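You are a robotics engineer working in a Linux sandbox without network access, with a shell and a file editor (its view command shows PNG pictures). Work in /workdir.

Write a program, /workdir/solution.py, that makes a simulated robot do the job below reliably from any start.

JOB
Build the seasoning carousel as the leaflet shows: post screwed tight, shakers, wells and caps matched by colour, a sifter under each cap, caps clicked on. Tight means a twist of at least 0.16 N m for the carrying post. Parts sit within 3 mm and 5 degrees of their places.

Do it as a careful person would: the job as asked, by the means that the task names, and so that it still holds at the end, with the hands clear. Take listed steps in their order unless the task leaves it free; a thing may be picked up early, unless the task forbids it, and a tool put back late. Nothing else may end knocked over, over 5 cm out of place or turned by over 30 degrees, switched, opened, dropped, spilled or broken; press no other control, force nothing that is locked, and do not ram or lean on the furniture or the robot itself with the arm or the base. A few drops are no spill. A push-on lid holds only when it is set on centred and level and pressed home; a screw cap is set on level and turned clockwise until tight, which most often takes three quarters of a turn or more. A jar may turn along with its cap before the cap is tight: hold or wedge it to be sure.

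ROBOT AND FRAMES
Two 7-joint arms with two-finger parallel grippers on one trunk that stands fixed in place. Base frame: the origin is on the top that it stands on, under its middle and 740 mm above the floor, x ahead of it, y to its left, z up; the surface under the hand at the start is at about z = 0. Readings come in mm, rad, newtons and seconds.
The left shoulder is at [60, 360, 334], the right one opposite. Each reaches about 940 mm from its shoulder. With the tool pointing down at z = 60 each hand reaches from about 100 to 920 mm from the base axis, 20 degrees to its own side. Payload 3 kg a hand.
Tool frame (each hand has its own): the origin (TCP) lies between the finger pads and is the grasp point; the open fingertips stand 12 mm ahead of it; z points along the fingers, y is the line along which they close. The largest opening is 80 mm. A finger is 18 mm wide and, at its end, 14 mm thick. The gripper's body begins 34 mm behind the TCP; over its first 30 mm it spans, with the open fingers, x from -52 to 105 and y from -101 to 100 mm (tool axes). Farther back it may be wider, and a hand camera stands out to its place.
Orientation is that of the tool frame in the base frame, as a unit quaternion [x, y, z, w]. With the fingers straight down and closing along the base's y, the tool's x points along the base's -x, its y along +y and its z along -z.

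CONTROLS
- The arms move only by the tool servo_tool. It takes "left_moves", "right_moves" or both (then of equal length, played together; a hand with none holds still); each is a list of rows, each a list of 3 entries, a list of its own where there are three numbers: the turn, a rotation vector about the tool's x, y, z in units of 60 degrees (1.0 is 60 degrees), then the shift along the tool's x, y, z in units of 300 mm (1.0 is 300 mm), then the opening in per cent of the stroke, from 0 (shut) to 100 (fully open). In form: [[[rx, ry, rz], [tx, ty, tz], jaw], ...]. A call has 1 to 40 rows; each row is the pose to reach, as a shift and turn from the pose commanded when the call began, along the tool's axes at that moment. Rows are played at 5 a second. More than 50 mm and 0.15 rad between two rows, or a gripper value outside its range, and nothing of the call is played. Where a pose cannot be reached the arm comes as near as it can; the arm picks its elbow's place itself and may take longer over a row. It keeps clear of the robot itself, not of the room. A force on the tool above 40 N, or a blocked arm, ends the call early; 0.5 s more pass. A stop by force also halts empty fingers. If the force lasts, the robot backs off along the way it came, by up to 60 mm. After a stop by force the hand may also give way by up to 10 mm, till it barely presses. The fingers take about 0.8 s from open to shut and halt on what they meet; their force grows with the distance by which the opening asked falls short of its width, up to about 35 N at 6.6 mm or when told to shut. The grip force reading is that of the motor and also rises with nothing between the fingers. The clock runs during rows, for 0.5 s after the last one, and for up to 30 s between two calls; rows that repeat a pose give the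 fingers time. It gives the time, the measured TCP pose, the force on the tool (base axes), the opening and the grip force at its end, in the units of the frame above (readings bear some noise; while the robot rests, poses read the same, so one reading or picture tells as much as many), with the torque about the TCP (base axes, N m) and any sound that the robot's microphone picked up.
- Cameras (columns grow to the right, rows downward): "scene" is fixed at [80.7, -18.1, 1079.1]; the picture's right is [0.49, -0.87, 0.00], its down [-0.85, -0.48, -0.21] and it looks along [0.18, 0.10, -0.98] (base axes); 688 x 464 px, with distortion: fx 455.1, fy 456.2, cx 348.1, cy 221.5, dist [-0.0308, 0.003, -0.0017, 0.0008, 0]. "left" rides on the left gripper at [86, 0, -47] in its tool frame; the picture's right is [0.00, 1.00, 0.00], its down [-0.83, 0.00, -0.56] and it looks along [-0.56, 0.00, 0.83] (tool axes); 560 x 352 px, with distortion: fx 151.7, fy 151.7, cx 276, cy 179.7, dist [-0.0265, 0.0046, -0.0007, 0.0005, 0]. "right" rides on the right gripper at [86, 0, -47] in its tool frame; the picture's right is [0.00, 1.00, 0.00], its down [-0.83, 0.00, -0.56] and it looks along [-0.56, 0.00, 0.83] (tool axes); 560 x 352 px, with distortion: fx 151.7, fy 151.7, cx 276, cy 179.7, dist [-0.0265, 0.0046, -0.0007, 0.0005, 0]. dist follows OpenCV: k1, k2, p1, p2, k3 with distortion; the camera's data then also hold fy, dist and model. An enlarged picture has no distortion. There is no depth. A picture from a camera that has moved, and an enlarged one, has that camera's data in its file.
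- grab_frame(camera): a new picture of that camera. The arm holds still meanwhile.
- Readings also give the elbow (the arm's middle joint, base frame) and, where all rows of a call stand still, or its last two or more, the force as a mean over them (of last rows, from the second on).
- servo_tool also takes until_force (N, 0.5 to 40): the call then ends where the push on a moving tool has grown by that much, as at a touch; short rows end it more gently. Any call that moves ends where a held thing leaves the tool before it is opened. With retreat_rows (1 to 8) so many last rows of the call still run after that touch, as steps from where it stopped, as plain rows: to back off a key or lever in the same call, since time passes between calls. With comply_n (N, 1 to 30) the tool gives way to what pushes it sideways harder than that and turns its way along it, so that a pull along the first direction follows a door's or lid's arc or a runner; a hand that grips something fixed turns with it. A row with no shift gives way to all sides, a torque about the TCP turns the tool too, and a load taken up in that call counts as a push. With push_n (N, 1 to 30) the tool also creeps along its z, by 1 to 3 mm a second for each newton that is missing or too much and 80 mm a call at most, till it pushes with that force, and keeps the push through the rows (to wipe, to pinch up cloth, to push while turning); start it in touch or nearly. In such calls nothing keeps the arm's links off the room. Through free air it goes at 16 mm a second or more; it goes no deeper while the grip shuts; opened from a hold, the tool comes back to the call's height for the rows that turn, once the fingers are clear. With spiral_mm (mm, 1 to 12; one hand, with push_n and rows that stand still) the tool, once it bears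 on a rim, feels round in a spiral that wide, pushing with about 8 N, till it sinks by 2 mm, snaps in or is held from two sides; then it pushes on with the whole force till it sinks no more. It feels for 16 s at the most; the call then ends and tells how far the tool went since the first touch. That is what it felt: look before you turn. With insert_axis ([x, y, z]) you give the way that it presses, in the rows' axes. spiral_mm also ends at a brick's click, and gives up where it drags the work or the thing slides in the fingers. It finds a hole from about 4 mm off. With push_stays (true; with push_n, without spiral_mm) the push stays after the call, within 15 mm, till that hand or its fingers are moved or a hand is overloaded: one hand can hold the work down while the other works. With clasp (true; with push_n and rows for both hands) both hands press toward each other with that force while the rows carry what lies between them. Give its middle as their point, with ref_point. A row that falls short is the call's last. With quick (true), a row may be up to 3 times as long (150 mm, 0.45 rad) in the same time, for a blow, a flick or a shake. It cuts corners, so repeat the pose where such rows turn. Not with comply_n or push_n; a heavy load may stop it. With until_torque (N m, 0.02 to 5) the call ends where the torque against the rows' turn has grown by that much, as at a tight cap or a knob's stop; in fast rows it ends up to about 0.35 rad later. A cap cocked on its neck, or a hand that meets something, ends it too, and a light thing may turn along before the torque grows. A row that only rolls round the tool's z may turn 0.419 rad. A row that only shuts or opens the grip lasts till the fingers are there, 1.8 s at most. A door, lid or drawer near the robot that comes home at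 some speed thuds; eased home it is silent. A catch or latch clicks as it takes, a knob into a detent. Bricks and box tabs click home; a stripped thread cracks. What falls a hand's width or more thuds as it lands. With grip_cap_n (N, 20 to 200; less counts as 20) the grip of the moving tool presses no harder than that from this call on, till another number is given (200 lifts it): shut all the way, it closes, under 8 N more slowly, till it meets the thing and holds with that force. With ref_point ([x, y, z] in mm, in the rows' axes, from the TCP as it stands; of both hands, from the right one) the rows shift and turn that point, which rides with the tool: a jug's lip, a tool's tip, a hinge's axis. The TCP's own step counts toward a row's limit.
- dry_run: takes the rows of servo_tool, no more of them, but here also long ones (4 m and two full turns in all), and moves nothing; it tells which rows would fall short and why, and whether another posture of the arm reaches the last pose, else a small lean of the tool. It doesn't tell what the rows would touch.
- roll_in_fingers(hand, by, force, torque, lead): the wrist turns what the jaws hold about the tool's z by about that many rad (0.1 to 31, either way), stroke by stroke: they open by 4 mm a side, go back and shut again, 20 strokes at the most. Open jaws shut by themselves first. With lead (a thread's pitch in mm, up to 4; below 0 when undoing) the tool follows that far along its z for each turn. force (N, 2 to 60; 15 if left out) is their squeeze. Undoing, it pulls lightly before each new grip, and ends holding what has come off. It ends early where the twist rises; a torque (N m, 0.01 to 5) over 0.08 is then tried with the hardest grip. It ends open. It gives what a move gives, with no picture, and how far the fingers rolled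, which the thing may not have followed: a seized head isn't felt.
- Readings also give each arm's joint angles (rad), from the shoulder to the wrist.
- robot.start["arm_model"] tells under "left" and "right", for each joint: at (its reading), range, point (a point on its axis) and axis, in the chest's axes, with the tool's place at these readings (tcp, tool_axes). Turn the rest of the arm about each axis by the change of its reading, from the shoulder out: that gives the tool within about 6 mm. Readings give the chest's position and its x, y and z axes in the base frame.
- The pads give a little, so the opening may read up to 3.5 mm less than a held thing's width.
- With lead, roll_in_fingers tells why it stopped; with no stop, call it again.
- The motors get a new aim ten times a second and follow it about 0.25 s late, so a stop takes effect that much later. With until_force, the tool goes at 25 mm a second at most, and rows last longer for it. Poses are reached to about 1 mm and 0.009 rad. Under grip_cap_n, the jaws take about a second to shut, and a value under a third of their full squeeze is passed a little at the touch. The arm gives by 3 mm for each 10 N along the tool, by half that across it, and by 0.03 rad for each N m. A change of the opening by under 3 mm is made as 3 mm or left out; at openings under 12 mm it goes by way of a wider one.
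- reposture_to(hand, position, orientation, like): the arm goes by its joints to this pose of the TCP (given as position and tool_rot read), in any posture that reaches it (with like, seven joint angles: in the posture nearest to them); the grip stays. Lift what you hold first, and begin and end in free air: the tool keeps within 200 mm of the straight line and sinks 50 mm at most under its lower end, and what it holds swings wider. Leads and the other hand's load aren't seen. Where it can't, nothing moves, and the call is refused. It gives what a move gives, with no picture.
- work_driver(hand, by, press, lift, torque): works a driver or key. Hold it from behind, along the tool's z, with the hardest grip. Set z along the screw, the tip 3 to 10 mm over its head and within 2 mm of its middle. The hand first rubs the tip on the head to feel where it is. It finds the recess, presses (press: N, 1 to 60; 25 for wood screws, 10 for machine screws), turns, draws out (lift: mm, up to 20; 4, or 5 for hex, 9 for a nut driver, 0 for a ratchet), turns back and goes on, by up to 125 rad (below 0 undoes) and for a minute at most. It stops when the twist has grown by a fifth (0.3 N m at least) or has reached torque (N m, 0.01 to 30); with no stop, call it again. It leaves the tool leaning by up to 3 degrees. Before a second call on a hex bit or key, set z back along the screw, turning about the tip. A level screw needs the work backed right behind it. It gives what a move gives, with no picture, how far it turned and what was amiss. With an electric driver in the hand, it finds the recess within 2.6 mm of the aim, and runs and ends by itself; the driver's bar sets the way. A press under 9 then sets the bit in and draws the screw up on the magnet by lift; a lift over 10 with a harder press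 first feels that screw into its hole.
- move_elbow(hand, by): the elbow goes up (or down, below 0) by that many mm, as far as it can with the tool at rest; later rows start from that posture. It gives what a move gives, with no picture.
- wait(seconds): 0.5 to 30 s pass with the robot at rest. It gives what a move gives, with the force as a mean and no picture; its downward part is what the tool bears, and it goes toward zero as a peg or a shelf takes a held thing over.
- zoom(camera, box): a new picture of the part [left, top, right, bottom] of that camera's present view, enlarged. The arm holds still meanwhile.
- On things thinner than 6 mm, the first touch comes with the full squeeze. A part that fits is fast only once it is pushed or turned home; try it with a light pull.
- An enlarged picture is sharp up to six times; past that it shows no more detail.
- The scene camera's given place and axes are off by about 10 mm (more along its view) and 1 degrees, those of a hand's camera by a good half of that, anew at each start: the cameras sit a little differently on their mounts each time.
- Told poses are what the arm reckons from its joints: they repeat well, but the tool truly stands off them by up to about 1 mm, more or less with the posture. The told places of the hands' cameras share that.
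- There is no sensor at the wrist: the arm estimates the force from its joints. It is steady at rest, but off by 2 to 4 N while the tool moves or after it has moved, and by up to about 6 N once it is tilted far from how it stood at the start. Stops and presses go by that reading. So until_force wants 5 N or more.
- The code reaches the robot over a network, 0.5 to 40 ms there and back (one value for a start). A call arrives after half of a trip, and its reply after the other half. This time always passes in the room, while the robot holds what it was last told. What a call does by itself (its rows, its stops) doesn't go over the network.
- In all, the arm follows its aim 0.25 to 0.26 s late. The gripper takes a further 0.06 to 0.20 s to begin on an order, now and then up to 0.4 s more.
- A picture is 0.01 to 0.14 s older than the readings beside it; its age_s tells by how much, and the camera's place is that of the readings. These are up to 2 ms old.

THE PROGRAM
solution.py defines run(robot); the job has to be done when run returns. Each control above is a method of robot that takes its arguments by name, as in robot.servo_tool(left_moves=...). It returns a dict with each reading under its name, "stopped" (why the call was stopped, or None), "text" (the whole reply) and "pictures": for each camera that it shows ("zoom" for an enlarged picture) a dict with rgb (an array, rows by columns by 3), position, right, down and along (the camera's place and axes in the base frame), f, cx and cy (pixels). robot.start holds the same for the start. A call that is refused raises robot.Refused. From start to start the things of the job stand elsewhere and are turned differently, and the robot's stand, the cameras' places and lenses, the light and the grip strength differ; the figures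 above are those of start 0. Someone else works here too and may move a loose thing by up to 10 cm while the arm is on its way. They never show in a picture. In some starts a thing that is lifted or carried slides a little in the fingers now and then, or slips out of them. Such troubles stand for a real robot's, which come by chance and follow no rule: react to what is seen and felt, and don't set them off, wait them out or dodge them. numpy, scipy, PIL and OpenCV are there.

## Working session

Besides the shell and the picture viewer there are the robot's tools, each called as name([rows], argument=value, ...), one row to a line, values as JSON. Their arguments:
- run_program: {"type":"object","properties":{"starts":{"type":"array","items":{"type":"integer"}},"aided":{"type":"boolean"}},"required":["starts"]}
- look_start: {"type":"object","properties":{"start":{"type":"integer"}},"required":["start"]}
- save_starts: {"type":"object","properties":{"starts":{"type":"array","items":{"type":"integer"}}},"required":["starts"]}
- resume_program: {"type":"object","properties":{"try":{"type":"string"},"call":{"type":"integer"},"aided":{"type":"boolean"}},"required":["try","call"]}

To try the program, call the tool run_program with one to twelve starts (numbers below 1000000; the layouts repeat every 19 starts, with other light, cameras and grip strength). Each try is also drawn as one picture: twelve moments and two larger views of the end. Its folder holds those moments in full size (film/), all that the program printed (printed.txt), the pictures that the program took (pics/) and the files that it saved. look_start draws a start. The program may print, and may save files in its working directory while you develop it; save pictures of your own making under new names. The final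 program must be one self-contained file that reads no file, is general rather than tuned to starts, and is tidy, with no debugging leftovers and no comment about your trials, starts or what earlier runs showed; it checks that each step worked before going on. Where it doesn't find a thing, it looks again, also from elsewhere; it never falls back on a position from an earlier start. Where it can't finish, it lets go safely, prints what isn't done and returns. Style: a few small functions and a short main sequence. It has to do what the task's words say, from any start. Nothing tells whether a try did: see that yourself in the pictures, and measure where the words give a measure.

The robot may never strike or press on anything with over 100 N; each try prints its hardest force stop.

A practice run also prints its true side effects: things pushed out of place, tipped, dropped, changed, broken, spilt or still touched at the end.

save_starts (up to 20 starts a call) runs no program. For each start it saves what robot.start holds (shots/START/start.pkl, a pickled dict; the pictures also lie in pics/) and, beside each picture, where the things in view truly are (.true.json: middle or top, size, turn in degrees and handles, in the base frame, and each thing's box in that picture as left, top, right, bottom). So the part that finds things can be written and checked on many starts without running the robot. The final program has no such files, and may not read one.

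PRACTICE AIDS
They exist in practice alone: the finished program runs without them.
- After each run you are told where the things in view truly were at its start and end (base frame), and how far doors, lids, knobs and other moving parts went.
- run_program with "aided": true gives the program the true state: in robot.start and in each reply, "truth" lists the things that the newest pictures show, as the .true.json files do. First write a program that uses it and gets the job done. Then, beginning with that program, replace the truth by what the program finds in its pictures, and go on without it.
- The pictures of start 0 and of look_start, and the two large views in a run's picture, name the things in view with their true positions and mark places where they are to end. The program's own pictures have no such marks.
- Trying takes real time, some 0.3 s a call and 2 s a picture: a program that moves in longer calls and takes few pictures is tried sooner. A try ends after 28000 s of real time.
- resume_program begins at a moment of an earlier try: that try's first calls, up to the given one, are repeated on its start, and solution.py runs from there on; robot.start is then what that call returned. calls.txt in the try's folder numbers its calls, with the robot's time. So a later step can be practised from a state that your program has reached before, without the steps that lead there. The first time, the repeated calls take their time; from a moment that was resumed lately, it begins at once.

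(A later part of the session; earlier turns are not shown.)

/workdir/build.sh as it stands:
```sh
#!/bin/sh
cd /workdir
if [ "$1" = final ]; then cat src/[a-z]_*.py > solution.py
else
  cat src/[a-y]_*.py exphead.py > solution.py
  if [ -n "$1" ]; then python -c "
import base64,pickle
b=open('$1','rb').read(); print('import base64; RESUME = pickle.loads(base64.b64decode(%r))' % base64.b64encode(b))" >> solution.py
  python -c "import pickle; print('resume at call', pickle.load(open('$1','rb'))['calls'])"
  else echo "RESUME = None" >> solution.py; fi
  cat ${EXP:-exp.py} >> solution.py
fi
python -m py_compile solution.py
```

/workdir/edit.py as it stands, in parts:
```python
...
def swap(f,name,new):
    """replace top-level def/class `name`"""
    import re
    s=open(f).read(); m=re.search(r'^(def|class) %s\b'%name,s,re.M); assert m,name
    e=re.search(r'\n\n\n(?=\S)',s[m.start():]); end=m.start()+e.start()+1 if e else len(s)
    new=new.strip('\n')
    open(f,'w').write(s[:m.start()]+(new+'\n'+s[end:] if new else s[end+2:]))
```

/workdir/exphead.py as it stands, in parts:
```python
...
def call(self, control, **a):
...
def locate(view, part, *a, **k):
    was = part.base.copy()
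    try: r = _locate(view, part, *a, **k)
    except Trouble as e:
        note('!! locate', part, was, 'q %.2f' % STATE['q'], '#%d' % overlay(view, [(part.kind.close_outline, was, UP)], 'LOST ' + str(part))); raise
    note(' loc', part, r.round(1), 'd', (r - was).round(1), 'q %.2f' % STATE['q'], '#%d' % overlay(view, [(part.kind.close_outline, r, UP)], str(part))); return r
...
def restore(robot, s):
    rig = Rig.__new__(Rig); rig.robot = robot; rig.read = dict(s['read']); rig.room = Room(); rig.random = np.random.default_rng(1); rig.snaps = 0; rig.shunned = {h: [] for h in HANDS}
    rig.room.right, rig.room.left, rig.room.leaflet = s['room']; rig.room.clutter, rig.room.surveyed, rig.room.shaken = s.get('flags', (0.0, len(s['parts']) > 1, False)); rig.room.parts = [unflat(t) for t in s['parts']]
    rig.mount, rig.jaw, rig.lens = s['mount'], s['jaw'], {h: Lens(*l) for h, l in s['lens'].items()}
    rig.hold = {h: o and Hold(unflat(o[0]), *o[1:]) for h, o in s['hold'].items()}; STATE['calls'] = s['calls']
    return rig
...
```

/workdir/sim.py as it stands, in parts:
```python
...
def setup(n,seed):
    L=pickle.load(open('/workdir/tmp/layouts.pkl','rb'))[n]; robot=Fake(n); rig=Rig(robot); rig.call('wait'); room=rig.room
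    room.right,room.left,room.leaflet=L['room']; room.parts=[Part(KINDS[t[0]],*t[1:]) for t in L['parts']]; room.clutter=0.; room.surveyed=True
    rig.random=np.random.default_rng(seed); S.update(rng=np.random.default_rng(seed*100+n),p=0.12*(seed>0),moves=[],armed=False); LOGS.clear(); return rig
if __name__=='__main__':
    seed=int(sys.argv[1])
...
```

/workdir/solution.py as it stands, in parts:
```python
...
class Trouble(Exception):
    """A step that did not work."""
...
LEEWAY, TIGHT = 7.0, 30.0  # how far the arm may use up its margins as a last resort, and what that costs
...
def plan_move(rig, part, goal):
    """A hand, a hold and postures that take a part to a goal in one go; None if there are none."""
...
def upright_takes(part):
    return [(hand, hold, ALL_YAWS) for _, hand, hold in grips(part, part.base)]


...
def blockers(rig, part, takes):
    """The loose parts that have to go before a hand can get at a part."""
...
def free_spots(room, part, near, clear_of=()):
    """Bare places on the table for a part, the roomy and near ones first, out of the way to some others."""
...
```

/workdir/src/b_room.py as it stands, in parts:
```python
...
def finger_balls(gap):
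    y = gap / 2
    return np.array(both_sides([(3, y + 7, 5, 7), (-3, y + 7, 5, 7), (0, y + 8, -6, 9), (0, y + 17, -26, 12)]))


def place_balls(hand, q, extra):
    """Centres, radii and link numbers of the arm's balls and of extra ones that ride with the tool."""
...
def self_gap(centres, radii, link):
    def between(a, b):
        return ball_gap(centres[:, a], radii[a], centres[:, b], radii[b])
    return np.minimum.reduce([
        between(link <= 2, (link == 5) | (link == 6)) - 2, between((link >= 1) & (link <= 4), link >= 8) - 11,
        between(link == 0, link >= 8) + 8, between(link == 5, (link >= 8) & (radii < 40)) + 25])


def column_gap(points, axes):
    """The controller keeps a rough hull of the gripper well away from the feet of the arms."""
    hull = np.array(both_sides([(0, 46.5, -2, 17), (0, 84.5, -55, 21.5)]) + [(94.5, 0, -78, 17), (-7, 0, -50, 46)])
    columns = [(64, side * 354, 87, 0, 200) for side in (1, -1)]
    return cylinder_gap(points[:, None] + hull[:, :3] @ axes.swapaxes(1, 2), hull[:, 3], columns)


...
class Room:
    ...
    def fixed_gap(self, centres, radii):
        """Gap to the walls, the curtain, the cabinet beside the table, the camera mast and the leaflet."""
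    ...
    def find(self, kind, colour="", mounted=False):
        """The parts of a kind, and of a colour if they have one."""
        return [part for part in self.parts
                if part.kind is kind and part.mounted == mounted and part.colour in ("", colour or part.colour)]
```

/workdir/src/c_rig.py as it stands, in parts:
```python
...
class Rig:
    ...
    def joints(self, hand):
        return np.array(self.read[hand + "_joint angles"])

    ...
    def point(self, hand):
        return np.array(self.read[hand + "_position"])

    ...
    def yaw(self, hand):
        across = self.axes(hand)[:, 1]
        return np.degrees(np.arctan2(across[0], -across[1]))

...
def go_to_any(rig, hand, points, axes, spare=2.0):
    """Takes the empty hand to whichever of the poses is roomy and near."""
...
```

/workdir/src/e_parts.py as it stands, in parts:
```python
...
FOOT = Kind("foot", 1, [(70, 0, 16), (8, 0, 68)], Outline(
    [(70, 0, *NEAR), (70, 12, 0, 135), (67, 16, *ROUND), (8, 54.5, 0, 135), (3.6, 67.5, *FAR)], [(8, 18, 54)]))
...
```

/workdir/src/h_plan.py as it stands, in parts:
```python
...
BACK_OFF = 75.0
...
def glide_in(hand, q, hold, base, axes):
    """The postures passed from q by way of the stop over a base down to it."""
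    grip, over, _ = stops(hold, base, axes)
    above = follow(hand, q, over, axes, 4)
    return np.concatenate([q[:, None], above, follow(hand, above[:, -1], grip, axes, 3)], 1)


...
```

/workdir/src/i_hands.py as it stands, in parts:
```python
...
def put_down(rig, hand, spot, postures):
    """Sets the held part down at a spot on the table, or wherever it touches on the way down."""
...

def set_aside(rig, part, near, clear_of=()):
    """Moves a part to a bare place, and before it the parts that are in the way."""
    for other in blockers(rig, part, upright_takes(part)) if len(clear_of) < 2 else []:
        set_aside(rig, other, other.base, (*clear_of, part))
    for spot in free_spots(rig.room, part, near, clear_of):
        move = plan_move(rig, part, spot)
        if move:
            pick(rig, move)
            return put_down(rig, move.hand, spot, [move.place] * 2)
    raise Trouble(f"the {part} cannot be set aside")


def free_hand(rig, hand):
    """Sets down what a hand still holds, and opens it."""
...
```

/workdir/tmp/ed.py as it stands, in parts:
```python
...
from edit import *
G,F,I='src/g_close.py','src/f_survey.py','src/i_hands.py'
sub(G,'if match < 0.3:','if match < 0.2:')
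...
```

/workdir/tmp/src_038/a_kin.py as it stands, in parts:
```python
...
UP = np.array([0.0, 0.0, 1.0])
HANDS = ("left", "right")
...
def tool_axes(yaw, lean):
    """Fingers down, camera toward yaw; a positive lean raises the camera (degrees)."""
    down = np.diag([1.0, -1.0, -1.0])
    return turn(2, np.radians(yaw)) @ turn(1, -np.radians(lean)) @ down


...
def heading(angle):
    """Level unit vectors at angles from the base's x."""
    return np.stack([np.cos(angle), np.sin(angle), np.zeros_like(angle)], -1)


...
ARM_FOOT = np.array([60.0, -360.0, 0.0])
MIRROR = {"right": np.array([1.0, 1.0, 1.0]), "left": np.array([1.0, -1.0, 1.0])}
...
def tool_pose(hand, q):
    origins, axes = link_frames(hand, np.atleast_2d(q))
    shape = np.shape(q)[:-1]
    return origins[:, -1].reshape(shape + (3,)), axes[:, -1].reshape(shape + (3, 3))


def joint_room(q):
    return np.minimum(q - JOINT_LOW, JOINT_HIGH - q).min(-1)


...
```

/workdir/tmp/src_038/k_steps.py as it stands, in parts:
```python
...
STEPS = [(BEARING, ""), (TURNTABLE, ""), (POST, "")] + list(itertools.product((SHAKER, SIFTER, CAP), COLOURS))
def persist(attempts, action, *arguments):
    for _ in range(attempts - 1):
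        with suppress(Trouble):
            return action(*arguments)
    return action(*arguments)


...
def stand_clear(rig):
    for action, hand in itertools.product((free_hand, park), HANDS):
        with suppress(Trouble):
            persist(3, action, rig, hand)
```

```bash
cd /workdir; grep -h "^11 " tmp/sb.txt | cut -c250-700; cat > tmp/tight.py <<'E'
import sys; sys.path[:0]=['.']
exec(open('sim.py').read().split("if __name__")[0])
_p=pick
def pick(rig,move):
    if move.cost>20:
        h=move.hold; print('TIGHT',h.part,h.part.base.round(),move.hand,h.lean,'%.1f'%move.cost,'foot',rig.room.find(FOOT,mounted=True)[0].base.round())
        for name,q in (('pick',move.pick),('place',move.place)):
            p,a=tool_pose(move.hand,q); over=p+BACK_OFF*a[:,2]; grip=over-h.part.kind.lift*UP
            run=glide_in(move.hand,q[None],h,grip+a@h.base,a)[0]
            c,r,l=place_balls(move.hand,run,finger_balls(51))
            print('  ',name,(grip+a@h.base).round(),'self',self_gap(c,r,l).min().round()-14,'col',column_gap(*tool_pose(move.hand,run)).min().round()-14,'joint',(400*(joint_room(run)-.03)).min().round(),'fixed',rig.room.fixed_gap(c[:,l>=3],r[l>=3]).min().round())
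    _p(rig,move)
seed=int(sys.argv[1])
for n in map(int,sys.argv[2:]):
    rig=setup(n,seed)
    for kind,colour in STEPS: persist(7,fit_part,rig,kind,colour)
E
python tmp/tight.py 1 12 > tmp/ea.txt 2>&1 & python tmp/tight.py 1 13 > tmp/eb.txt 2>&1; wait; cat tmp/ea.txt tmp/eb.txt
```

```text
sifter [117 459]>[340 -12]; MOVED sifter [287. -13.]; MOVED yellow cap [145. 258.]; !! the yellow cap is out of reach
TIGHT sifter [220. 309.   0.] right 0 33.3 foot [297. 190.   0.]
   pick [220. 309.  -0.] self 19.0 col 8.0 joint 211.0 fixed 132.0
   place [ 340. -204.    0.] self 52.0 col 126.0 joint 13.0 fixed 32.0
TIGHT yellow cap [ 144. -261.    0.] right 57 39.8 foot [ 300. -210.    0.]
   pick [ 144. -261.   -0.] self 39.0 col 17.0 joint 68.0 fixed 79.0
   place [180. -16.  -0.] self 51.0 col 134.0 joint 368.0 fixed -1.0
```

```bash
cd /workdir && for f in runs/02[89]*/log.txt runs/03[08]*/log.txt runs/040*/log.txt; do echo "$(basename $(dirname $f)): $(grep -E '!! locate' $f | sed 's/  */ /g; s/!! locate//' | cut -c1-70 | tr '\n' ';')"; done
```

```text
028_start114: 
028_start117: 
028_start118: 
028_start121:  263 521  blue shaker [298.34 485.02 0. ] q 0.03 #32;
028_start122:  222 448  blue shaker [400.82 504.34 0. ] q 0.06 #27;
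028_start123:  505 858  sifter [113.91 58.3 0. ] q 0.06 #91;
029_start125:  170 310  bearing [300.14 189.65 16. ] q 0.20 #4; 222 433  bearing [300.14 189.65 16. ] q 0.23 #5; 273 555  bearing [300.14 189.65 16. ] q 0.22 #6; 324 678  bearing [300.14 189.65 16. ] q 0.24 #7; 375 798  bearing [300.14 189.65 16. ] q 0.23 #8;
029_start126: 
029_start127:  111 169  bearing [ 300.85 -637.48 0. ] q 0.06 #2;
029_start128:  195 305  turntable [ 392.7 -125.73 0. ] q 0.15 #19;
029_start129:  451 780  sifter [144.25 232.84 0. ] q 0.06 #78;
029_start130: 
029_start131:  254 507  blue shaker [392.02 162.55 0. ] q 0.05 #32;
029_start132: 
030_start125: 
030_start126: 
030_start130: 
030_start2: 
038_start125: 
038_start126:  196 306  turntable [392.06 -28.18 0. ] q 0.11 #19;
038_start130: 
038_start2: 
040_start1007: 
```

```bash
cd /workdir && python - <<'E'
from edit import *
swap('src/i_hands.py','set_aside','''
def plan_aside(rig, part, spots):
    """A move to the first of the spots that leaves the arm its margins, or that is in reach at all; and that spot."""
    plans = []
    for spot in spots:
        move = plan_move(rig, part, spot)
        if move and move.cost < TIGHT:
            return move, spot
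        plans += [(move, spot)] if move else []
    if not plans:
        raise Trouble(f"the {part} cannot be set aside")
    return min(plans, key=lambda plan: plan[0].cost // TIGHT)


def set_aside(rig, part, near, clear_of=()):
    """Moves a part to a bare place, and before it the parts that are in the way."""
    for other in blockers(rig, part, upright_takes(part)) if len(clear_of) < 2 else []:
        set_aside(rig, other, other.base, (*clear_of, part))
    move, spot = plan_aside(rig, part, free_spots(rig.room, part, near, clear_of))
    pick(rig, move)
    put_down(rig, move.hand, spot, [move.place] * 2)
''')
E
./build.sh final && python tmp/lint.py; ./build.sh; python tmp/tight.py 1 12 > tmp/ea.txt 2>&1 & python tmp/tight.py 1 13 > tmp/eb.txt 2>&1; wait; cat tmp/ea.txt tmp/eb.txt; tail -c 600 solution.py
```

```text
unused const _
long function postures 29
long function fit_outlines 27
1964 lines
def run(robot):
    rig = restore(robot, RESUME) if RESUME else Rig(robot)
    try:
        if not RESUME: persist(3, get_ready, rig)
        for k, (kind, colour) in enumerate(STEPS):
            if rig.room.find(kind, colour, mounted=True): continue
            keep_state(rig, 'state%02d' % k); note('STEP', k, kind.name, colour)
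            persist(10, fit_part, rig, kind, colour)
        keep_state(rig, 'state%02d' % (k + 1))
        note('DONE'); print('done')
    except Exception:
        note(traceback.format_exc()[-500:]); print('failed'); keep_state(rig, 'failed')
    stand_clear(rig)
```

run_program(starts=[134,138,139,143,151,147])

```text
start 134: the program ran to its end; ended at 1329 s after 814 calls; force stops 0; side effects: none; picture: runs/045_start134/film.png
truly, at the start (base frame, mm): thrust bearing middle [301.0, -636.0, 5.0], turned -70.0 degrees; turntable middle [380.0, -425.0, 15.0], turned -70.0 degrees; salt shaker middle [406.0, 31.0, 34.0], turned -76.0 degrees; sifter middle [300.0, -86.0, 8.0], turned -66.0 degrees; sugar shaker middle [361.0, 238.0, 34.0], turned -125.0 degrees; sifter middle [178.0, -30.0, 8.0], turned -106.0 degrees; chilli shaker middle [402.0, -73.0, 34.0], turned -110.0 degrees; sifter middle [133.0, 64.0, 8.0], turned -81.0 degrees; pepper shaker middle [286.0, 82.0, 34.0], turned -97.0 degrees; sifter middle [287.0, 151.0, 8.0], turned -94.0 degrees; cumin shaker middle [328.0, 8.0, 34.0], turned -117.0 degrees; sifter middle [152.0, 190.0, 8.0], turned -68.0 degrees; carrying post middle [372.0, -633.0, 54.0], turned -79.0 degrees; shaker cap middle [157.0, -567.0, 11.0], turned -90.0 degrees; shaker cap middle [181.0, -323.0, 11.0], turned -111.0 degrees; shaker cap middle [211.0, -417.0, 11.0], turned -114.0 degrees
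truly, at the end (base frame, mm): turntable middle [300.0, -210.0, 40.0], turned -39.0 degrees; salt shaker middle [259.0, -263.0, 67.0], turned -145.0 degrees; sugar shaker middle [336.0, -267.0, 67.0], turned -118.0 degrees; chilli shaker middle [365.0, -193.0, 67.0], turned -110.0 degrees; pepper shaker middle [302.0, -143.0, 67.0], turned -126.0 degrees; cumin shaker middle [238.0, -187.0, 67.0], turned -94.0 degrees; carrying post middle [300.0, -210.0, 110.0], turned 65.0 degrees; shaker cap middle [259.0, -263.0, 101.0], turned -144.0 degrees; shaker cap middle [336.0, -267.0, 101.0], turned -144.0 degrees; shaker cap middle [365.0, -193.0, 101.0], turned -136.0 degrees; shaker cap middle [302.0, -143.0, 101.0], turned 44.0 degrees; shaker cap middle [238.0, -187.0, 101.0], turned -71.0 degrees
done

start 138: the program ran to its end; ended at 1713 s after 1054 calls; force stops 0; side effects: none; picture: runs/045_start138/film.png
truly, at the start (base frame, mm): thrust bearing middle [327.0, -239.0, 5.0], turned -108.0 degrees; turntable middle [380.0, -25.0, 15.0], turned -70.0 degrees; salt shaker middle [396.0, 498.0, 34.0], turned -93.0 degrees; sifter middle [162.0, 233.0, 8.0], turned -92.0 degrees; sugar shaker middle [386.0, 609.0, 34.0], turned -87.0 degrees; sifter middle [290.0, 360.0, 8.0], turned -117.0 degrees; chilli shaker middle [380.0, 318.0, 34.0], turned -87.0 degrees; pepper shaker middle [315.0, 528.0, 34.0], turned -100.0 degrees; sifter middle [235.0, 469.0, 8.0], turned -56.0 degrees; cumin shaker middle [429.0, 403.0, 34.0], turned -96.0 degrees; sifter middle [264.0, 635.0, 8.0], turned -102.0 degrees; carrying post middle [493.0, -201.0, 54.0], turned -92.0 degrees; shaker cap middle [110.0, -140.0, 11.0], turned -83.0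 degrees; shaker cap middle [165.0, 160.0, 11.0], turned -76.0 degrees; shaker cap middle [216.0, 58.0, 11.0], turned -88.0 degrees; shaker cap middle [244.0, -214.0, 11.0], turned -110.0 degrees
truly, at the end (base frame, mm): turntable middle [300.0, 189.0, 40.0], turned -48.0 degrees; salt shaker middle [250.0, 143.0, 67.0], turned 150.0 degrees; sugar shaker middle [328.0, 129.0, 67.0], turned -89.0 degrees; chilli shaker middle [366.0, 196.0, 67.0], turned -32.0 degrees; pepper shaker middle [315.0, 255.0, 67.0], turned -114.0 degrees; cumin shaker middle [241.0, 222.0, 67.0], turned -153.0 degrees; carrying post middle [300.0, 189.0, 110.0], turned -60.0 degrees; shaker cap middle [250.0, 143.0, 101.0], turned -172.0 degrees; shaker cap middle [328.0, 129.0, 101.0], turned -69.0 degrees; shaker cap middle [366.0, 196.0, 101.0], turned -87.0 degrees; shaker cap middle [315.0, 255.0, 101.0], turned -80.0 degrees; shaker cap middle [241.0, 222.0, 101.0], turned -21.0 degrees
done

start 139: the program ran to its end; ended at 1888 s after 1118 calls; force stops 0; side effects: none; picture: runs/045_start139/film.png
truly, at the start (base frame, mm): thrust bearing middle [302.0, -376.0, 5.0], turned -103.0 degrees; turntable middle [396.0, -184.0, 15.0], turned -76.0 degrees; salt shaker middle [398.0, 229.0, 34.0], turned -113.0 degrees; sifter middle [112.0, 55.0, 8.0], turned -109.0 degrees; sugar shaker middle [373.0, 473.0, 34.0], turned -98.0 degrees; sifter middle [181.0, 203.0, 8.0], turned -109.0 degrees; chilli shaker middle [350.0, 149.0, 34.0], turned -87.0 degrees; sifter middle [173.0, 321.0, 8.0], turned -109.0 degrees; pepper shaker middle [320.0, 352.0, 34.0], turned -87.0 degrees; sifter middle [291.0, 420.0, 8.0], turned -72.0 degrees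; cumin shaker middle [302.0, 282.0, 34.0], turned -77.0 degrees; sifter middle [267.0, 487.0, 8.0], turned -70.0 degrees; carrying post middle [535.0, -348.0, 54.0], turned -65.0 degrees; shaker cap middle [110.0, -243.0, 11.0], turned -58.0 degrees; shaker cap middle [138.0, -65.0, 11.0], turned -92.0 degrees; shaker cap middle [125.0, -136.0, 11.0], turned -94.0 degrees
truly, at the end (base frame, mm): thrust bearing middle [299.0, 39.0, 21.0], turned -53.0 degrees; turntable middle [300.0, 39.0, 40.0], turned -68.0 degrees; salt shaker middle [238.0, 13.0, 67.0], turned -80.0 degrees; sugar shaker middle [304.0, -29.0, 67.0], turned 87.0 degrees; chilli shaker middle [365.0, 23.0, 67.0], turned -108.0 degrees; pepper shaker middle [337.0, 96.0, 67.0], turned -40.0 degrees; cumin shaker middle [257.0, 90.0, 67.0], turned 15.0 degrees; carrying post middle [300.0, 39.0, 110.0], turned -24.0 degrees; shaker cap middle [238.0, 13.0, 101.0], turned -125.0 degrees; shaker cap middle [304.0, -29.0, 101.0], turned -106.0 degrees; shaker cap middle [366.0, 23.0, 101.0], turned -64.0 degrees; shaker cap middle [337.0, 96.0, 101.0], turned -102.0 degrees; shaker cap middle [257.0, 90.0, 101.0], turned 179.0 degrees
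done

start 143: the program ran to its end; ended at 1450 s after 876 calls; force stops 0; side effects: none; picture: runs/045_start143/film.png
truly, at the start (base frame, mm): thrust bearing middle [338.0, -195.0, 5.0], turned -98.0 degrees; turntable middle [437.0, -29.0, 15.0], turned -92.0 degrees; salt shaker middle [312.0, 465.0, 34.0], turned -102.0 degrees; sifter middle [163.0, 297.0, 8.0], turned -98.0 degrees; sugar shaker middle [434.0, 655.0, 34.0], turned -126.0 degrees; sifter middle [183.0, 379.0, 8.0], turned -87.0 degrees; chilli shaker middle [303.0, 324.0, 34.0], turned -96.0 degrees; sifter middle [143.0, 452.0, 8.0], turned -101.0 degrees; pepper shaker middle [313.0, 589.0, 34.0], turned -112.0 degrees; sifter middle [125.0, 535.0, 8.0], turned -61.0 degrees; cumin shaker middle [307.0, 395.0, 34.0], turned -105.0 degrees; sifter middle [216.0, 613.0, 8.0], turned -81.0 degrees; carrying post middle [511.0, -185.0, 54.0], turned -111.0 degrees; shaker cap middle [224.0, -178.0, 11.0], turned -80.0 degrees; shaker cap middle [116.0, 169.0, 11.0], turned -116.0 degrees; shaker cap middle [142.0, 27.0, 11.0], turned -88.0 degrees
truly, at the end (base frame, mm): turntable middle [300.0, 190.0, 40.0], turned -69.0 degrees; salt shaker middle [238.0, 166.0, 67.0], turned 131.0 degrees; sugar shaker middle [304.0, 123.0, 67.0], turned 160.0 degrees; chilli shaker middle [365.0, 172.0, 67.0], turned -127.0 degrees; pepper shaker middle [337.0, 245.0, 67.0], turned -150.0 degrees; cumin shaker middle [257.0, 242.0, 67.0], turned 58.0 degrees; carrying post middle [300.0, 190.0, 110.0], turned -43.0 degrees; shaker cap middle [238.0, 166.0, 101.0], turned 62.0 degrees; shaker cap middle [304.0, 123.0, 101.0], turned 138.0 degrees; shaker cap middle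 [365.0, 172.0, 101.0], turned -74.0 degrees; shaker cap middle [337.0, 245.0, 101.0], turned -129.0 degrees; shaker cap middle [257.0, 242.0, 101.0], turned 155.0 degrees
done

start 151: the program ran to its end; ended at 1514 s after 948 calls; force stops 0; side effects: none; picture: runs/045_start151/film.png
truly, at the start (base frame, mm): thrust bearing middle [328.0, -220.0, 5.0], turned -93.0 degrees; turntable middle [384.0, -27.0, 15.0], turned -68.0 degrees; salt shaker middle [415.0, 449.0, 34.0], turned -58.0 degrees; sifter middle [163.0, 246.0, 8.0], turned -123.0 degrees; sugar shaker middle [373.0, 635.0, 34.0], turned -56.0 degrees; sifter middle [206.0, 377.0, 8.0], turned -61.0 degrees; chilli shaker middle [331.0, 310.0, 34.0], turned -67.0 degrees; sifter middle [303.0, 379.0, 8.0], turned -89.0 degrees; pepper shaker middle [292.0, 533.0, 34.0], turned -83.0 degrees; sifter middle [141.0, 447.0, 8.0], turned -69.0 degrees; cumin shaker middle [438.0, 271.0, 34.0], turned -100.0 degrees; sifter middle [188.0, 523.0, 8.0], turned -112.0 degrees; carrying post middle [428.0, -202.0, 54.0], turned -70.0 degrees; shaker cap middle [124.0, -83.0, 11.0], turned -99.0 degrees; shaker cap middle [184.0, 164.0, 11.0], turned -84.0 degrees; shaker cap middle [214.0, 34.0, 11.0], turned -66.0 degrees
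truly, at the end (base frame, mm): turntable middle [301.0, 190.0, 40.0], turned -54.0 degrees; salt shaker middle [246.0, 152.0, 67.0], turned -155.0 degrees; sugar shaker middle [322.0, 126.0, 67.0], turned -133.0 degrees; chilli shaker middle [368.0, 189.0, 67.0], turned -16.0 degrees; sifter middle [322.0, 126.0, 101.0], turned -133.0 degrees; pepper shaker middle [322.0, 253.0, 67.0], turned -68.0 degrees; cumin shaker middle [246.0, 230.0, 67.0], turned -63.0 degrees; carrying post middle [301.0, 190.0, 110.0], turned -17.0 degrees; shaker cap middle [246.0, 152.0, 101.0], turned 157.0 degrees; shaker cap middle [322.0, 126.0, 101.0], turned -70.0 degrees; shaker cap middle [368.0, 189.0, 101.0], turned -83.0 degrees; shaker cap middle [322.0, 253.0, 101.0], turned -84.0 degrees; shaker cap middle [246.0, 230.0, 101.0], turned 0.0 degrees
done

start 147: the program ran to its end; ended at 1645 s after 999 calls; force stops 0; side effects: none; picture: runs/045_start147/film.png
truly, at the start (base frame, mm): thrust bearing middle [322.0, -300.0, 5.0], turned -92.0 degrees; turntable middle [392.0, -127.0, 15.0], turned -74.0 degrees; salt shaker middle [419.0, 314.0, 34.0], turned -125.0 degrees; sifter middle [181.0, 154.0, 8.0], turned -63.0 degrees; sugar shaker middle [423.0, 397.0, 34.0], turned -129.0 degrees; sifter middle [169.0, 220.0, 8.0], turned -90.0 degrees; chilli shaker middle [430.0, 216.0, 34.0], turned -68.0 degrees; sifter middle [153.0, 283.0, 8.0], turned -89.0 degrees; pepper shaker middle [407.0, 479.0, 34.0], turned -103.0 degrees; sifter middle [332.0, 465.0, 8.0], turned -94.0 degrees; cumin shaker middle [337.0, 326.0, 34.0], turned -96.0 degrees; sifter middle [304.0, 556.0, 8.0], turned -90.0 degrees; carrying post middle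 [395.0, -336.0, 54.0], turned -93.0 degrees; shaker cap middle [122.0, -200.0, 11.0], turned -96.0 degrees; shaker cap middle [207.0, -29.0, 11.0], turned -88.0 degrees; shaker cap middle [135.0, -99.0, 11.0], turned -73.0 degrees
truly, at the end (base frame, mm): turntable middle [300.0, 89.0, 40.0], turned -88.0 degrees; salt shaker middle [233.0, 87.0, 67.0], turned 176.0 degrees; sugar shaker middle [283.0, 24.0, 67.0], turned 64.0 degrees; chilli shaker middle [356.0, 51.0, 67.0], turned -62.0 degrees; pepper shaker middle [353.0, 131.0, 67.0], turned -81.0 degrees; cumin shaker middle [277.0, 152.0, 67.0], turned 77.0 degrees; carrying post middle [300.0, 89.0, 110.0], turned -56.0 degrees; shaker cap middle [233.0, 87.0, 101.0], turned 94.0 degrees; shaker cap middle [283.0, 24.0, 101.0], turned -78.0 degrees; shaker cap middle [356.0, 51.0, 101.0], turned -57.0 degrees; shaker cap middle [353.0, 131.0, 101.0], turned -130.0 degrees; shaker cap middle [277.0, 152.0, 101.0], turned -9.0 degrees
done
```

```bash
cd /workdir; ./lg.sh 045 170 - | head -150
```

```text
== 045_start134
85 STEP 0 bearing
123 lower [0.3 -0.3 26.6] w 51.2
218 STEP 2 post
241 lower [-0.7 -0.1 12.7] w 32.0
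245 hold post [-0.5 0. -7. 0.] at [300.4 -210. 55.3] q 0.75 #30
376 STEP 7 shaker green
391 servo_tool left {} [327.8 8. 89.7] F [0.6 -2.8 0.1] w 23.6 stopped in row 6 (left hand): the held thing left the tool; the commanded pose is now the measured one
427 STRAY shaker [321.7 0.1 33.8] tilt 0 score 0.67 #63 31s
427 STANDS green shaker [321.5 -0. -0.] False
522 STEP 10 sifter red
548 lower [1.9 0.2 0.4] w 39.2
586 STEP 12 sifter green
608 short [-0.9 -1.3 -0.1] yaw 120 turn [-0.1 -0.1 0.]
748 STEP 17 cap green
808 DONE
== 045_start138
183 STEP 2 post
202 short [-1.8 0.7 -0.4] yaw 60 turn [-0. -0.2 0.]
203 lower [-0.4 -0. 5.5] w 31.5
247 STEP 4 shaker yellow
265 reposture_to left [435.4 501.8 172.7] F [1. -0.3 1.3] w 0.0 heard: thud | stopped (left hand): the held thing left the tool; the commanded pose is now the measured one
265 !! fit_part the left arm stopped on its way: stopped (left hand): the held thing left the tool; the commanded pose is now the measured one
313 SEARCH shaker [464. 579. 23.] 0.52 [731. 652. 28.] 0.22 [738. 597. 25.] 0.17 14s
331 STRAY shaker [463.5 580.1 23.] tilt 90 score 0.64 #36 38s
331 TURN yellow shaker left w46 lean -15 tilt 90 -> lean 75 tilt 0 [440. 36. 0.] cost 2.8 1s
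371 STRAY shaker [439.3 36.1 34.] tilt 1 score 0.65 #38 26s
371 STANDS yellow shaker [438.9 35.8 0.] False
472 STEP 7 shaker green
489 servo_tool right {} [429.1 403.5 91.5] F [0. -0.3 1.4] w 13.2 stopped in row 1 (right hand): the held thing left the tool; the commanded pose is now the measured one
528 STRAY shaker [434.6 404. 33.3] tilt 1 score 0.60 #64 31s
528 STANDS green shaker [434.4 403.8 -0.] False
539 short [-0.7 1.4 -0.4] yaw 37 turn [0.2 -0.1 0.1]
546 servo_tool right {} [434.8 403.9 92.5] F [-0.9 -0.7 1.4] w 11.5 stopped in row 6 (right hand): the held thing left the tool; the commanded pose is now the measured one
587 STRAY shaker [418.6 421.9 33.7] tilt 1 score 0.62 #69 30s
587 STANDS green shaker [418.4 422.4 -0.] False
711 STEP 11 sifter black
733 short [0.1 -1.6 0.8] yaw 180 turn [-0. -0. 0.]
870 STEP 14 cap yellow
880 short [-0.8 1.1 -0.3] yaw -135 turn [0.1 -0.2 -0.]
907 STEP 15 cap red
927 short [1.2 -0.9 0.4] yaw -142 turn [0. -0.1 -0.]
937 STEP 16 cap black
954 servo_tool left {} [278.2 -198.5 118.] F [-0.4 -2.3 -1.3] w 16.3 stopped in row 6 (left hand): the held thing left the tool; the commanded pose is now the measured one
986 STRAY cap [258. -220. 9.1] tilt 1 score 0.87 #141 18s
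986 STANDS black cap [258.1 -220.2 -0.] False
1018 STEP 17 cap green
1051 DONE
== 045_start139
88 STEP 0 bearing
119 reposture_to left [327.6 -271.1 164.2] F [0.4 -0.2 -1.3] w 4.0 heard: thud | stopped (left hand): the held thing left the tool; the commanded pose is now the measured one
119 !! fit_part the left arm stopped on its way: stopped (left hand): the held thing left the tool; the commanded pose is now the measured one
187 STRAY post [534.2 -348. 54.1] tilt 0 score 0.54 #4 49s
187 STANDS post [534. -348.1 0.] False
187 SEARCH bearing [332. -272. 9.] 0.99 [182. 326. 18.] 0.21 [269. 486. 17.] 0.21 9s
208 STRAY bearing [332.5 -272.6 8.8] tilt 11 score 0.97 #6 35s
208 TURN bearing left w52 lean 0 tilt -11 -> lean -11 tilt -0 [420. -372. 5.] cost 1.6 1s
251 STRAY bearing [418.4 -372.2 4.5] tilt 0 score 0.79 #8 32s
251 STANDS bearing [418.4 -372.2 0.] False
414 STEP 4 shaker yellow
433 servo_tool left {} [371.8 473.1 89.8] F [-1.9 -1.7 -2.6] w 21.6 stopped in row 6 (left hand): the held thing left the tool; the commanded pose is now the measured one
483 SEARCH shaker [396. 513. 26.] 0.54 20s
501 STRAY shaker [398.5 513. 22.8] tilt 91 score 0.61 #50 41s
501 TURN yellow shaker left w46 lean 0 tilt 91 -> lean 81 tilt 10 [440. 448. 5.] cost 3.3 2s
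516 lower [-0.4 -0.6 -1.7] w 45.0
540 STRAY shaker [442.4 446.7 34.] tilt 0 score 0.69 #52 26s
540 STANDS yellow shaker [442.4 446.7 0.] False
727 STEP 10 sifter red
733 short [0.2 0.5 1.1] yaw 157 turn [0. -0.1 0.]
808 STEP 12 sifter green
825 REFUSED reposture_to was refused: it found no way there; nothing moved
826 REFUSED reposture_to was refused: it found no way there; nothing moved
826 !! fit_part no clear way for the left arm
830 hold sifter [0.8 -0.5 -4. -1.] at [364.9 191.4 81.3] q 0.89 #118
867 STEP 13 cap blue
909 reposture_to right [334.6 -86.8 156.3] F [-0.9 -2.3 -1.4] w 0.0 heard: thud | stopped (right hand): the held thing left the tool; the commanded pose is now the measured o
909 !! fit_part the right arm stopped on its way: stopped (right hand): the held thing left the tool; the commanded pose is now the measured one
947 STRAY cap [367.7 -125.3 10.8] tilt 3 score 0.97 #135 22s
947 STANDS blue cap [367.2 -125.7 -0.] False
1048 STEP 16 cap black
1071 short [-1.4 0.6 -0.5] yaw 180 turn [-0.1 0.3 -0.]
1079 STEP 17 cap green
1112 DONE
== 045_start143
131 STEP 1 turntable
164 short [0.9 -0.2 1.3] yaw 158 turn [0. -0. -0.1]
168 servo_tool right {'until_force': 12.0} [168.6 295.5 24.5] F [-1.6 0. -2.] w 50.7 right hand out of reach, approached as far as the arm can: row 4 (row 4: the arm would me
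168 !! approach the right hand fell short
170 !! fit_part the right hand fell short
183 !! fit_part no clear way in for the sifter
232 lower [-0.4 0. 29.] w 33.8
235 servo_tool right {'push_n': 8, 'spiral_mm': 3, } [300.3 189.3 48.2] F [-1. 0.1 -3.8] w 33.8 the right tool went since the first touch: [-0.1, -1.0, -28.6] | stopped in ro
242 STEP 2 post
261 short [-1.1 0.2 -0.7] yaw -128 turn [0.1 -0.1 -0.]
262 lower [-0.7 0.2 5.7] w 31.7
305 STEP 4 shaker yellow
330 short [0.4 -1.1 1.1] yaw -37 turn [-0.1 0.1 0.]
437 STEP 8 sifter blue
482 !! locate sifter [340.29 -4.53 -0.] q 0.04 #77
483 !! fit_part the sifter is not where it was
728 STEP 14 cap yellow
751 short [-0.8 -1. -0.3] yaw -142 turn [0.4 0.2 -0.]
829 STEP 17 cap green
852 REFUSED reposture_to was refused: it found no way there; nothing moved
871 DONE
== 045_start147
132 STEP 1 turntable
142 short [1.6 -0.6 1.2] yaw 150 turn [-0.1 0.1 -0.]
145 short [1.7 -0.8 1.3] yaw 150 turn [0. 0. -0.1]
146 servo_tool left {'until_force': 12.0} [157.2 279.5 36.4] F [-0.5 -1.1 0.5] w 50.8 left hand out of reach, approached as far as the arm can: row 1 (row 1: the arm would me
146 !! approach the left hand fell short
147 !! fit_part the left hand fell short
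153 short [1.5 -0.8 1.2] yaw 150 turn [-0.2 -0.2 -0.2]
156 short [1.6 -0.6 1.2] yaw 150 turn [-0.2 -0.2 -0.2]
157 servo_tool left {'until_force': 12.0} [157.9 280.1 37.2] F [-0.2 -2.9 -1.3] w 50.8 left hand out of reach, approached as far as the arm can: row 1 (row 1: the arm would m
157 !! approach the left hand fell short
158 !! fit_part the left hand fell short
165 short [1. -1.1 1.4] yaw 150 turn [-0.2 0.1 -0.1]
168 short [1.3 -1.3 1.5] yaw 150 turn [-0.1 0. -0.1]
169 servo_tool left {'until_force': 12.0} [157.9 280. 35.] F [-1. -1.8 -1.] w 50.8 left hand out of reach, approached as far as the arm can: row 2 (row 2: the arm would meet 
169 !! approach the left hand fell short
170 !! fit_part the left hand fell short
177 short [1.4 -1.1 1.1] yaw 150 turn [-0. -0.1 -0.1]
180 short [0.5 -0.9 1.3] yaw 150 turn [-0. -0.1 -0.1]
181 servo_tool left {'until_force': 12.0} [157.1 280. 36.7] F [-0.2 -2.2 -0.7] w 50.8 left hand out of reach, approached as far as the arm can: row 1 (row 1: the arm would me
181 !! approach the left hand fell short
182 !! fit_part the left hand fell short
187 short [1.6 -0.1 1.2] yaw 150 turn [0. -0.4 0.]
190 short [1.6 -0.7 0.9] yaw 150 turn [0. -0.4 0.]
191 servo_tool left {'until_force': 12.0} [158.3 280.5 36.9] F [-0.4 -1.7 -1.4] w 50.8 left hand out of reach, approached as far as the arm can: row 1 (row 1: the arm would m
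191 !! approach the left hand fell short
192 !! fit_part the left hand fell short
201 servo_tool left {'until_force': 12.0} [156.8 280.4 29.4] F [-0.2 -3.4 -1.5] w 50.8 left hand out of reach, approached as far as the arm can: row 3 (row 3: the arm would m
201 !! approach the left hand fell short
203 !! fit_part the left hand fell short
219 REFUSED reposture_to was refused: it found no way there; nothing moved
277 short [0.1 1.1 -0.5] yaw -22 turn [0.2 0.2 0.]
354 STEP 4 shaker yellow
438 STRAY sifter [303.4 515.2 7.6] tilt 1 score 0.84 #53 35s
438 STANDS sifter [303.6 515.2 0.] False
456 STRAY sifter [302.5 563.9 7.9] tilt 2 score 0.84 #55 23s
456 STANDS sifter [302.7 563.8 0.] False
456 SEARCH shaker [332. 373. 21.] 0.38 14s
474 STRAY shaker [332.4 373.5 22.6] tilt 90 score 0.63 #57 35s
474 TURN yellow shaker right w68 lean 0 tilt 0 -> lean 0 tilt 0 [420. -68. 0.] cost 1.5 1s
514 STRAY shaker [420.7 -67.2 22.1] tilt 89 score 0.52 #59 24s
514 TURN yellow shaker right w46 lean 30 tilt -89 -> lean -49 tilt -10 [360. -108. 4.] cost 2.6 1s
549 STRAY shaker [360.9 -107.8 34.] tilt 1 score 0.69 #61 22s
549 STANDS yellow shaker [361.5 -107.3 0.] False
573 lower [0.3 -0.3 -1.5] w 45.8
```

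View /workdir/runs/045_start151/film.png

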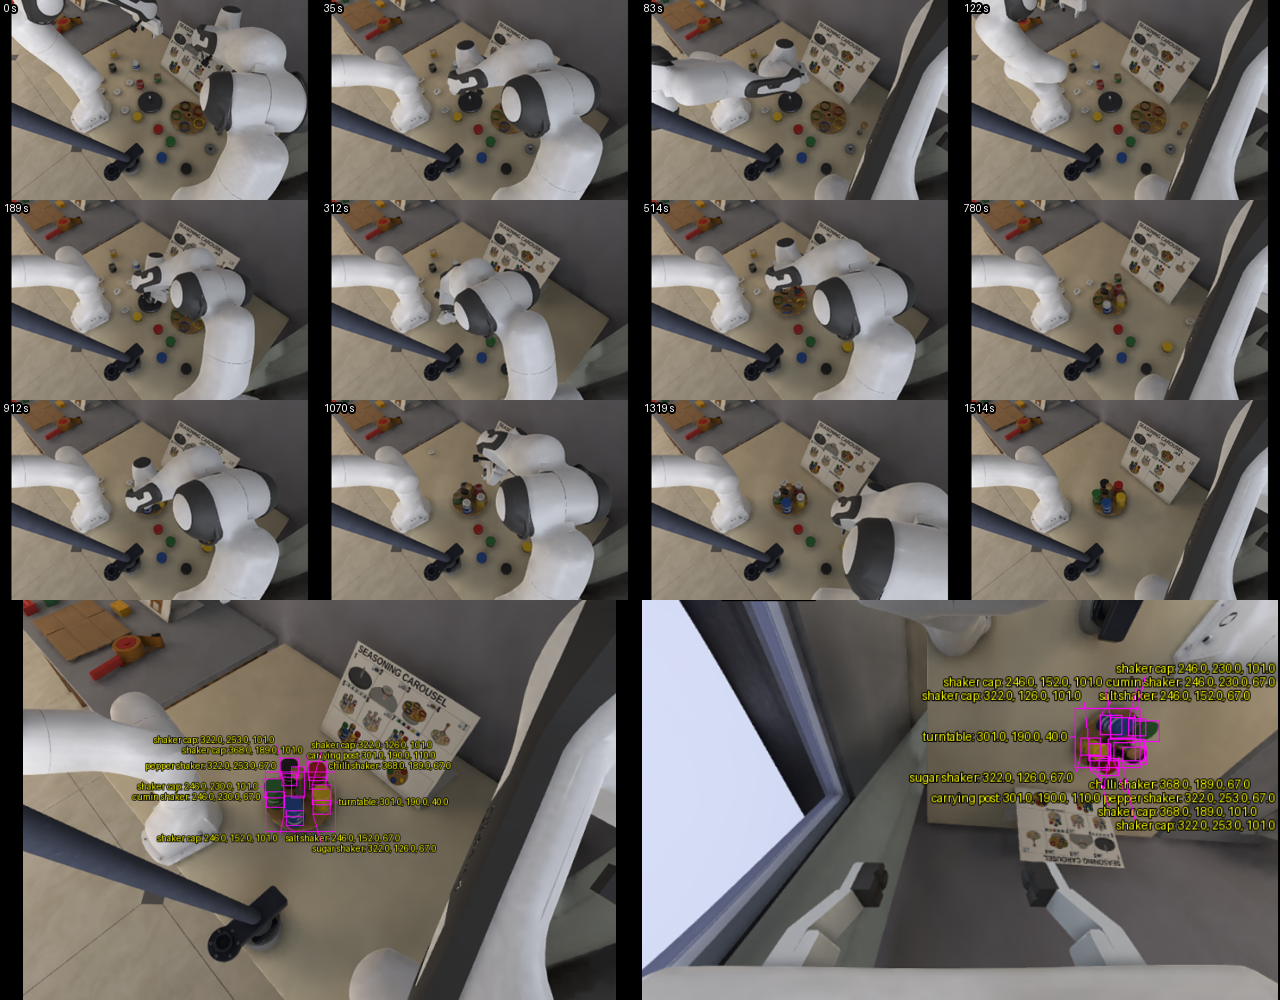

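```bash
cd /workdir && ./lg.sh 045_start147 170 - | tail -12; ./lg.sh 045_start151 170 -; grep -E "PLAN sifter \[1[56]" runs/045_start14[37]/log.txt | sed 's/  */ /g' | cut -c1-140; grep -m2 "out of reach" runs/045_start147/log.txt | cut -c150-600; awk '/^def run/,0' runs/025_start1/solution.py
```

```text
549 STANDS yellow shaker [361.5 -107.3 0.] False
573 lower [0.3 -0.3 -1.5] w 45.8
644 STEP 7 shaker green
672 lower [-0.2 0.3 -1.5] w 45.8
680 STEP 8 sifter blue
706 short [-0.3 -1.3 -0.2] yaw -67 turn [-0.1 0.3 0.]
774 STEP 11 sifter black
797 short [-0.9 -0.8 0.3] yaw -15 turn [-0. -0.2 0.6]
836 STEP 13 cap blue
859 hold blue cap [-0.8 0. -3.5 3.] at [224.8 69.3 187.9] q 0.71 #130
963 STEP 17 cap green
996 DONE
== 045_start151
133 STEP 1 turntable
144 !! locate red shaker [330.97 309.86 0.] q 0.03 #9
145 !! fit_part the red shaker is not where it was
230 lower [-0. 0.4 29.2] w 32.8
233 servo_tool right {'push_n': 8, 'spiral_mm': 3, } [300.5 189.8 48.1] F [0.1 2.3 -2.7] w 32.8 the right tool went since the first touch: [0.0, -0.5, -28.7] | stopped in row
302 STEP 4 shaker yellow
315 servo_tool left {} [373.5 634.3 90.1] F [-0.2 -0.7 -1.9] w 13.3 stopped in row 6 (left hand): the held thing left the tool; the commanded pose is now the measured one
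351 STRAY shaker [372.4 635.1 33.6] tilt 0 score 0.65 #44 26s
351 STANDS yellow shaker [372.3 635.1 -0.] False
436 STEP 7 shaker green
450 short [-0.2 -0.7 -1.] yaw 60 turn [-0.4 -0.1 0.]
562 STEP 10 sifter red
563 PLAN sifter [139. 447. 0.] -> [368. 190. 93.] left 52 cost 39.8 0.5s
563 BLOCK sifter ['sifter'] 1s
644 lower [1.6 -0.2 -0.7] w 39.5
652 STEP 11 sifter black
678 short [1. -0.8 -0.1] yaw 180 turn [-0.1 0. -0.1]
686 STEP 12 sifter green
703 servo_tool right {} [521.8 -205.2 73.3] F [0.4 0.4 -2.4] w 12.5 stopped in row 3 (right hand): the held thing left the tool; the commanded pose is now the measured one
743 STRAY sifter [521. -205.1 7.6] tilt 2 score 0.81 #120 26s
743 STANDS sifter [521.2 -205. 0.] False
908 STEP 17 cap green
944 DONE
runs/045_start143/log.txt: 155 233 PLAN sifter [161. 296. 0.] -> [ 340. -184. 0.] right 52 cost 6.9 1.6s
runs/045_start143/log.txt: 171 262 PLAN sifter [164. 297. 0.] -> [ 340. -184. 0.] left 52 cost 7.1 3.8s
runs/045_start143/log.txt: 184 290 PLAN sifter [163. 296. 0.] -> [ 340. -184. 0.] right 52 cost 7.2 1.9s
runs/045_start147/log.txt: 133 194 PLAN sifter [151. 282. 0.] -> [500. 532. 0.] left 52 cost 7.0 0.9s
runs/045_start147/log.txt: 148 218 PLAN sifter [153. 283. 0.] -> [500. 532. 0.] left 52 cost 6.8 0.9s
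runs/045_start147/log.txt: 159 236 PLAN sifter [153. 283. 0.] -> [500. 532. 0.] left 52 cost 7.1 1.3s
runs/045_start147/log.txt: 171 255 PLAN sifter [153. 283. 0.] -> [500. 532. 0.] left 52 cost 7.0 0.7s
runs/045_start147/log.txt: 183 274 PLAN sifter [153. 283. 0.] -> [500. 532. 0.] left 52 cost 7.0 0.8s
runs/045_start147/log.txt: 193 291 PLAN sifter [153. 283. 0.] -> [500. 532. 0.] left 52 cost 7.2 0.8s
runs/045_start147/log.txt: 204 310 PLAN sifter [153. 283. 0.] -> [500. 532. 0.] left 52 cost 7.3 0.8s
runs/045_start147/log.txt: 681 1184 PLAN sifter [167. 218. 0.] -> [233. 86. 93.] right 30 cost 2.1 10.0s
oached as far as the arm can: row 1 (row 1: the arm would meet the robot's body; short by 3.0 mm and 0.0 rad)
oached as far as the arm can: row 1 (row 1: the arm would meet the robot's body; short by 4.0 mm and 0.0 rad)
def run(robot):
    rig = restore(robot, RESUME)
    R = np.random.default_rng(3); out = []; hand = 'left'; foot = ARM_FOOT
    park(rig, 'right')
    for k in range(40):
        az = R.uniform(-0.5, 1.7); lean = [-15, 0, 15, 30, 45, 52][k % 6]
        yaws = np.degrees(az) + (180 if lean > 0 else 0 if lean < 0 else R.choice([0, 90, 180, 270])) + R.uniform(-25, 25, 6)
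        p = foot + R.uniform(210, 250) * heading(np.array(az)) + 150 * UP
        try: go_to_any(rig, hand, np.tile(p, (6, 1)), tool_axes(yaws, lean))
        except Trouble: continue
        for j in range(16):
            a = az + R.uniform(-.3, .3); z = R.uniform(12, 90); jaw = R.choice([44, 60, 80])
            axes = tool_axes(rig.yaw(hand) + R.uniform(-20, 20), lean); now = rig.axes(hand)
            swing = Rotation.from_matrix(now.T @ axes).as_rotvec(); rads = np.linspace(200, 95, 36)
            rows = [[(swing * 3 / np.pi).tolist(), (now.T @ (foot + r * heading(np.array(a)) + z * UP - rig.point(hand)) / 300).tolist(), jaw / .8] for r in rads]
            r = rig.call('dry_run', left_moves=rows)
            out.append((rig.joints(hand), a, z, jaw, axes, r['text']))
        pickle.dump(out, open('probe.pkl', 'wb'))
```

```bash
cd /workdir && cat > exp_one.py <<'E'

def run(robot):
    rig = restore(robot, RESUME); R = np.random.default_rng(5); out = []
    for hand in HANDS: free_hand(rig, hand)
    leans = [52, 57, 45, 30, 52, 15, 0, 45, -15, 57]
    for k in range(110):
        hand = 'left' if k < 70 else 'right'; lean = leans[k % 10]
        side = 'left' if k < 95 else 'right'; foot = ARM_FOOT * MIRROR[side]; s = MIRROR[side][1]
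        az = s * (R.uniform(-1.35, 1.5) if hand == side == 'left' else R.uniform(0, 1.5))
        yaws = np.degrees(az) + (180 if lean > 0 else 0 if lean < 0 else R.choice([0, 90, 180, 270])) + R.uniform(-20, 20, 6)
        axes = tool_axes(yaws, lean)
        p = foot + R.uniform(195, 225) * heading(np.array(az)) + 130 * UP
        try: go_to_any(rig, hand, np.tile(p, (6, 1)), axes)
        except Trouble: continue
        for j in range(14):
            a = az + R.uniform(-.2, .2); z = R.uniform(13, 45) if j % 3 else R.uniform(45, 110); jaw = R.choice([51, 60])
            axes = tool_axes(rig.yaw(hand) + R.uniform(-18, 18), lean); now = rig.axes(hand)
            swing = Rotation.from_matrix(now.T @ axes).as_rotvec(); rads = np.linspace(200, 83, 40)
            rows = [[(swing * 3 / np.pi).tolist(), (now.T @ (foot + r * heading(np.array(a)) + z * UP - rig.point(hand)) / 300).tolist(), jaw / .8] for r in rads]
            r = rig.call('dry_run', **{hand + '_moves': rows})
            out.append((hand, side, rig.joints(hand), a, z, jaw, axes, r['text']))
        pickle.dump(out, open('probe.pkl', 'wb'))
    stand_clear(rig)
E
EXP=exp_one.py ./build.sh runs/045_start147/state18.pkl
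```

```text
resume at call 996
```

resume_program(try="045_start147", call=996)

```text
start 147: the program ran to its end; ended at 1890 s after 1123 calls; force stops 0; side effects: none; picture: runs/046_start147/film.png
truly, at the start (base frame, mm): thrust bearing middle [322.0, -300.0, 5.0], turned -92.0 degrees; turntable middle [392.0, -127.0, 15.0], turned -74.0 degrees; salt shaker middle [419.0, 314.0, 34.0], turned -125.0 degrees; sifter middle [181.0, 154.0, 8.0], turned -63.0 degrees; sugar shaker middle [423.0, 397.0, 34.0], turned -129.0 degrees; sifter middle [169.0, 220.0, 8.0], turned -90.0 degrees; chilli shaker middle [430.0, 216.0, 34.0], turned -68.0 degrees; sifter middle [153.0, 283.0, 8.0], turned -89.0 degrees; pepper shaker middle [407.0, 479.0, 34.0], turned -103.0 degrees; sifter middle [332.0, 465.0, 8.0], turned -94.0 degrees; cumin shaker middle [337.0, 326.0, 34.0], turned -96.0 degrees; sifter middle [304.0, 556.0, 8.0], turned -90.0 degrees; carrying post middle [395.0, -336.0, 54.0], turned -93.0 degrees; shaker cap middle [122.0, -200.0, 11.0], turned -96.0 degrees; shaker cap middle [207.0, -29.0, 11.0], turned -88.0 degrees; shaker cap middle [135.0, -99.0, 11.0], turned -73.0 degrees
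truly, at the end (base frame, mm): turntable middle [301.0, 90.0, 40.0], turned -87.0 degrees; salt shaker middle [234.0, 88.0, 67.0], turned 177.0 degrees; sugar shaker middle [444.0, 400.0, 34.0], turned -136.0 degrees; sifter middle [234.0, 88.0, 101.0], turned 43.0 degrees; chilli shaker middle [482.0, 522.0, 35.0], turned 124.0 degrees; sifter middle [511.0, 535.0, 8.0], turned 61.0 degrees; pepper shaker middle [406.0, 426.0, 23.0], turned -28.0 degrees; sifter middle [516.0, 82.0, 8.0], turned 156.0 degrees; cumin shaker middle [107.0, -223.0, 38.0], turned -77.0 degrees; sifter middle [299.0, 559.0, 8.0], turned -64.0 degrees; carrying post middle [301.0, 90.0, 110.0], turned -55.0 degrees; shaker cap middle [131.0, -190.0, 11.0], turned -95.0 degrees; shaker cap middle [283.0, 27.0, 56.0], turned -73.0 degrees; shaker cap middle [357.0, 53.0, 57.0], turned -59.0 degrees; shaker cap middle [354.0, 133.0, 56.0], turned -127.0 degrees; shaker cap middle [277.0, 152.0, 56.0], turned -6.0 degrees
```

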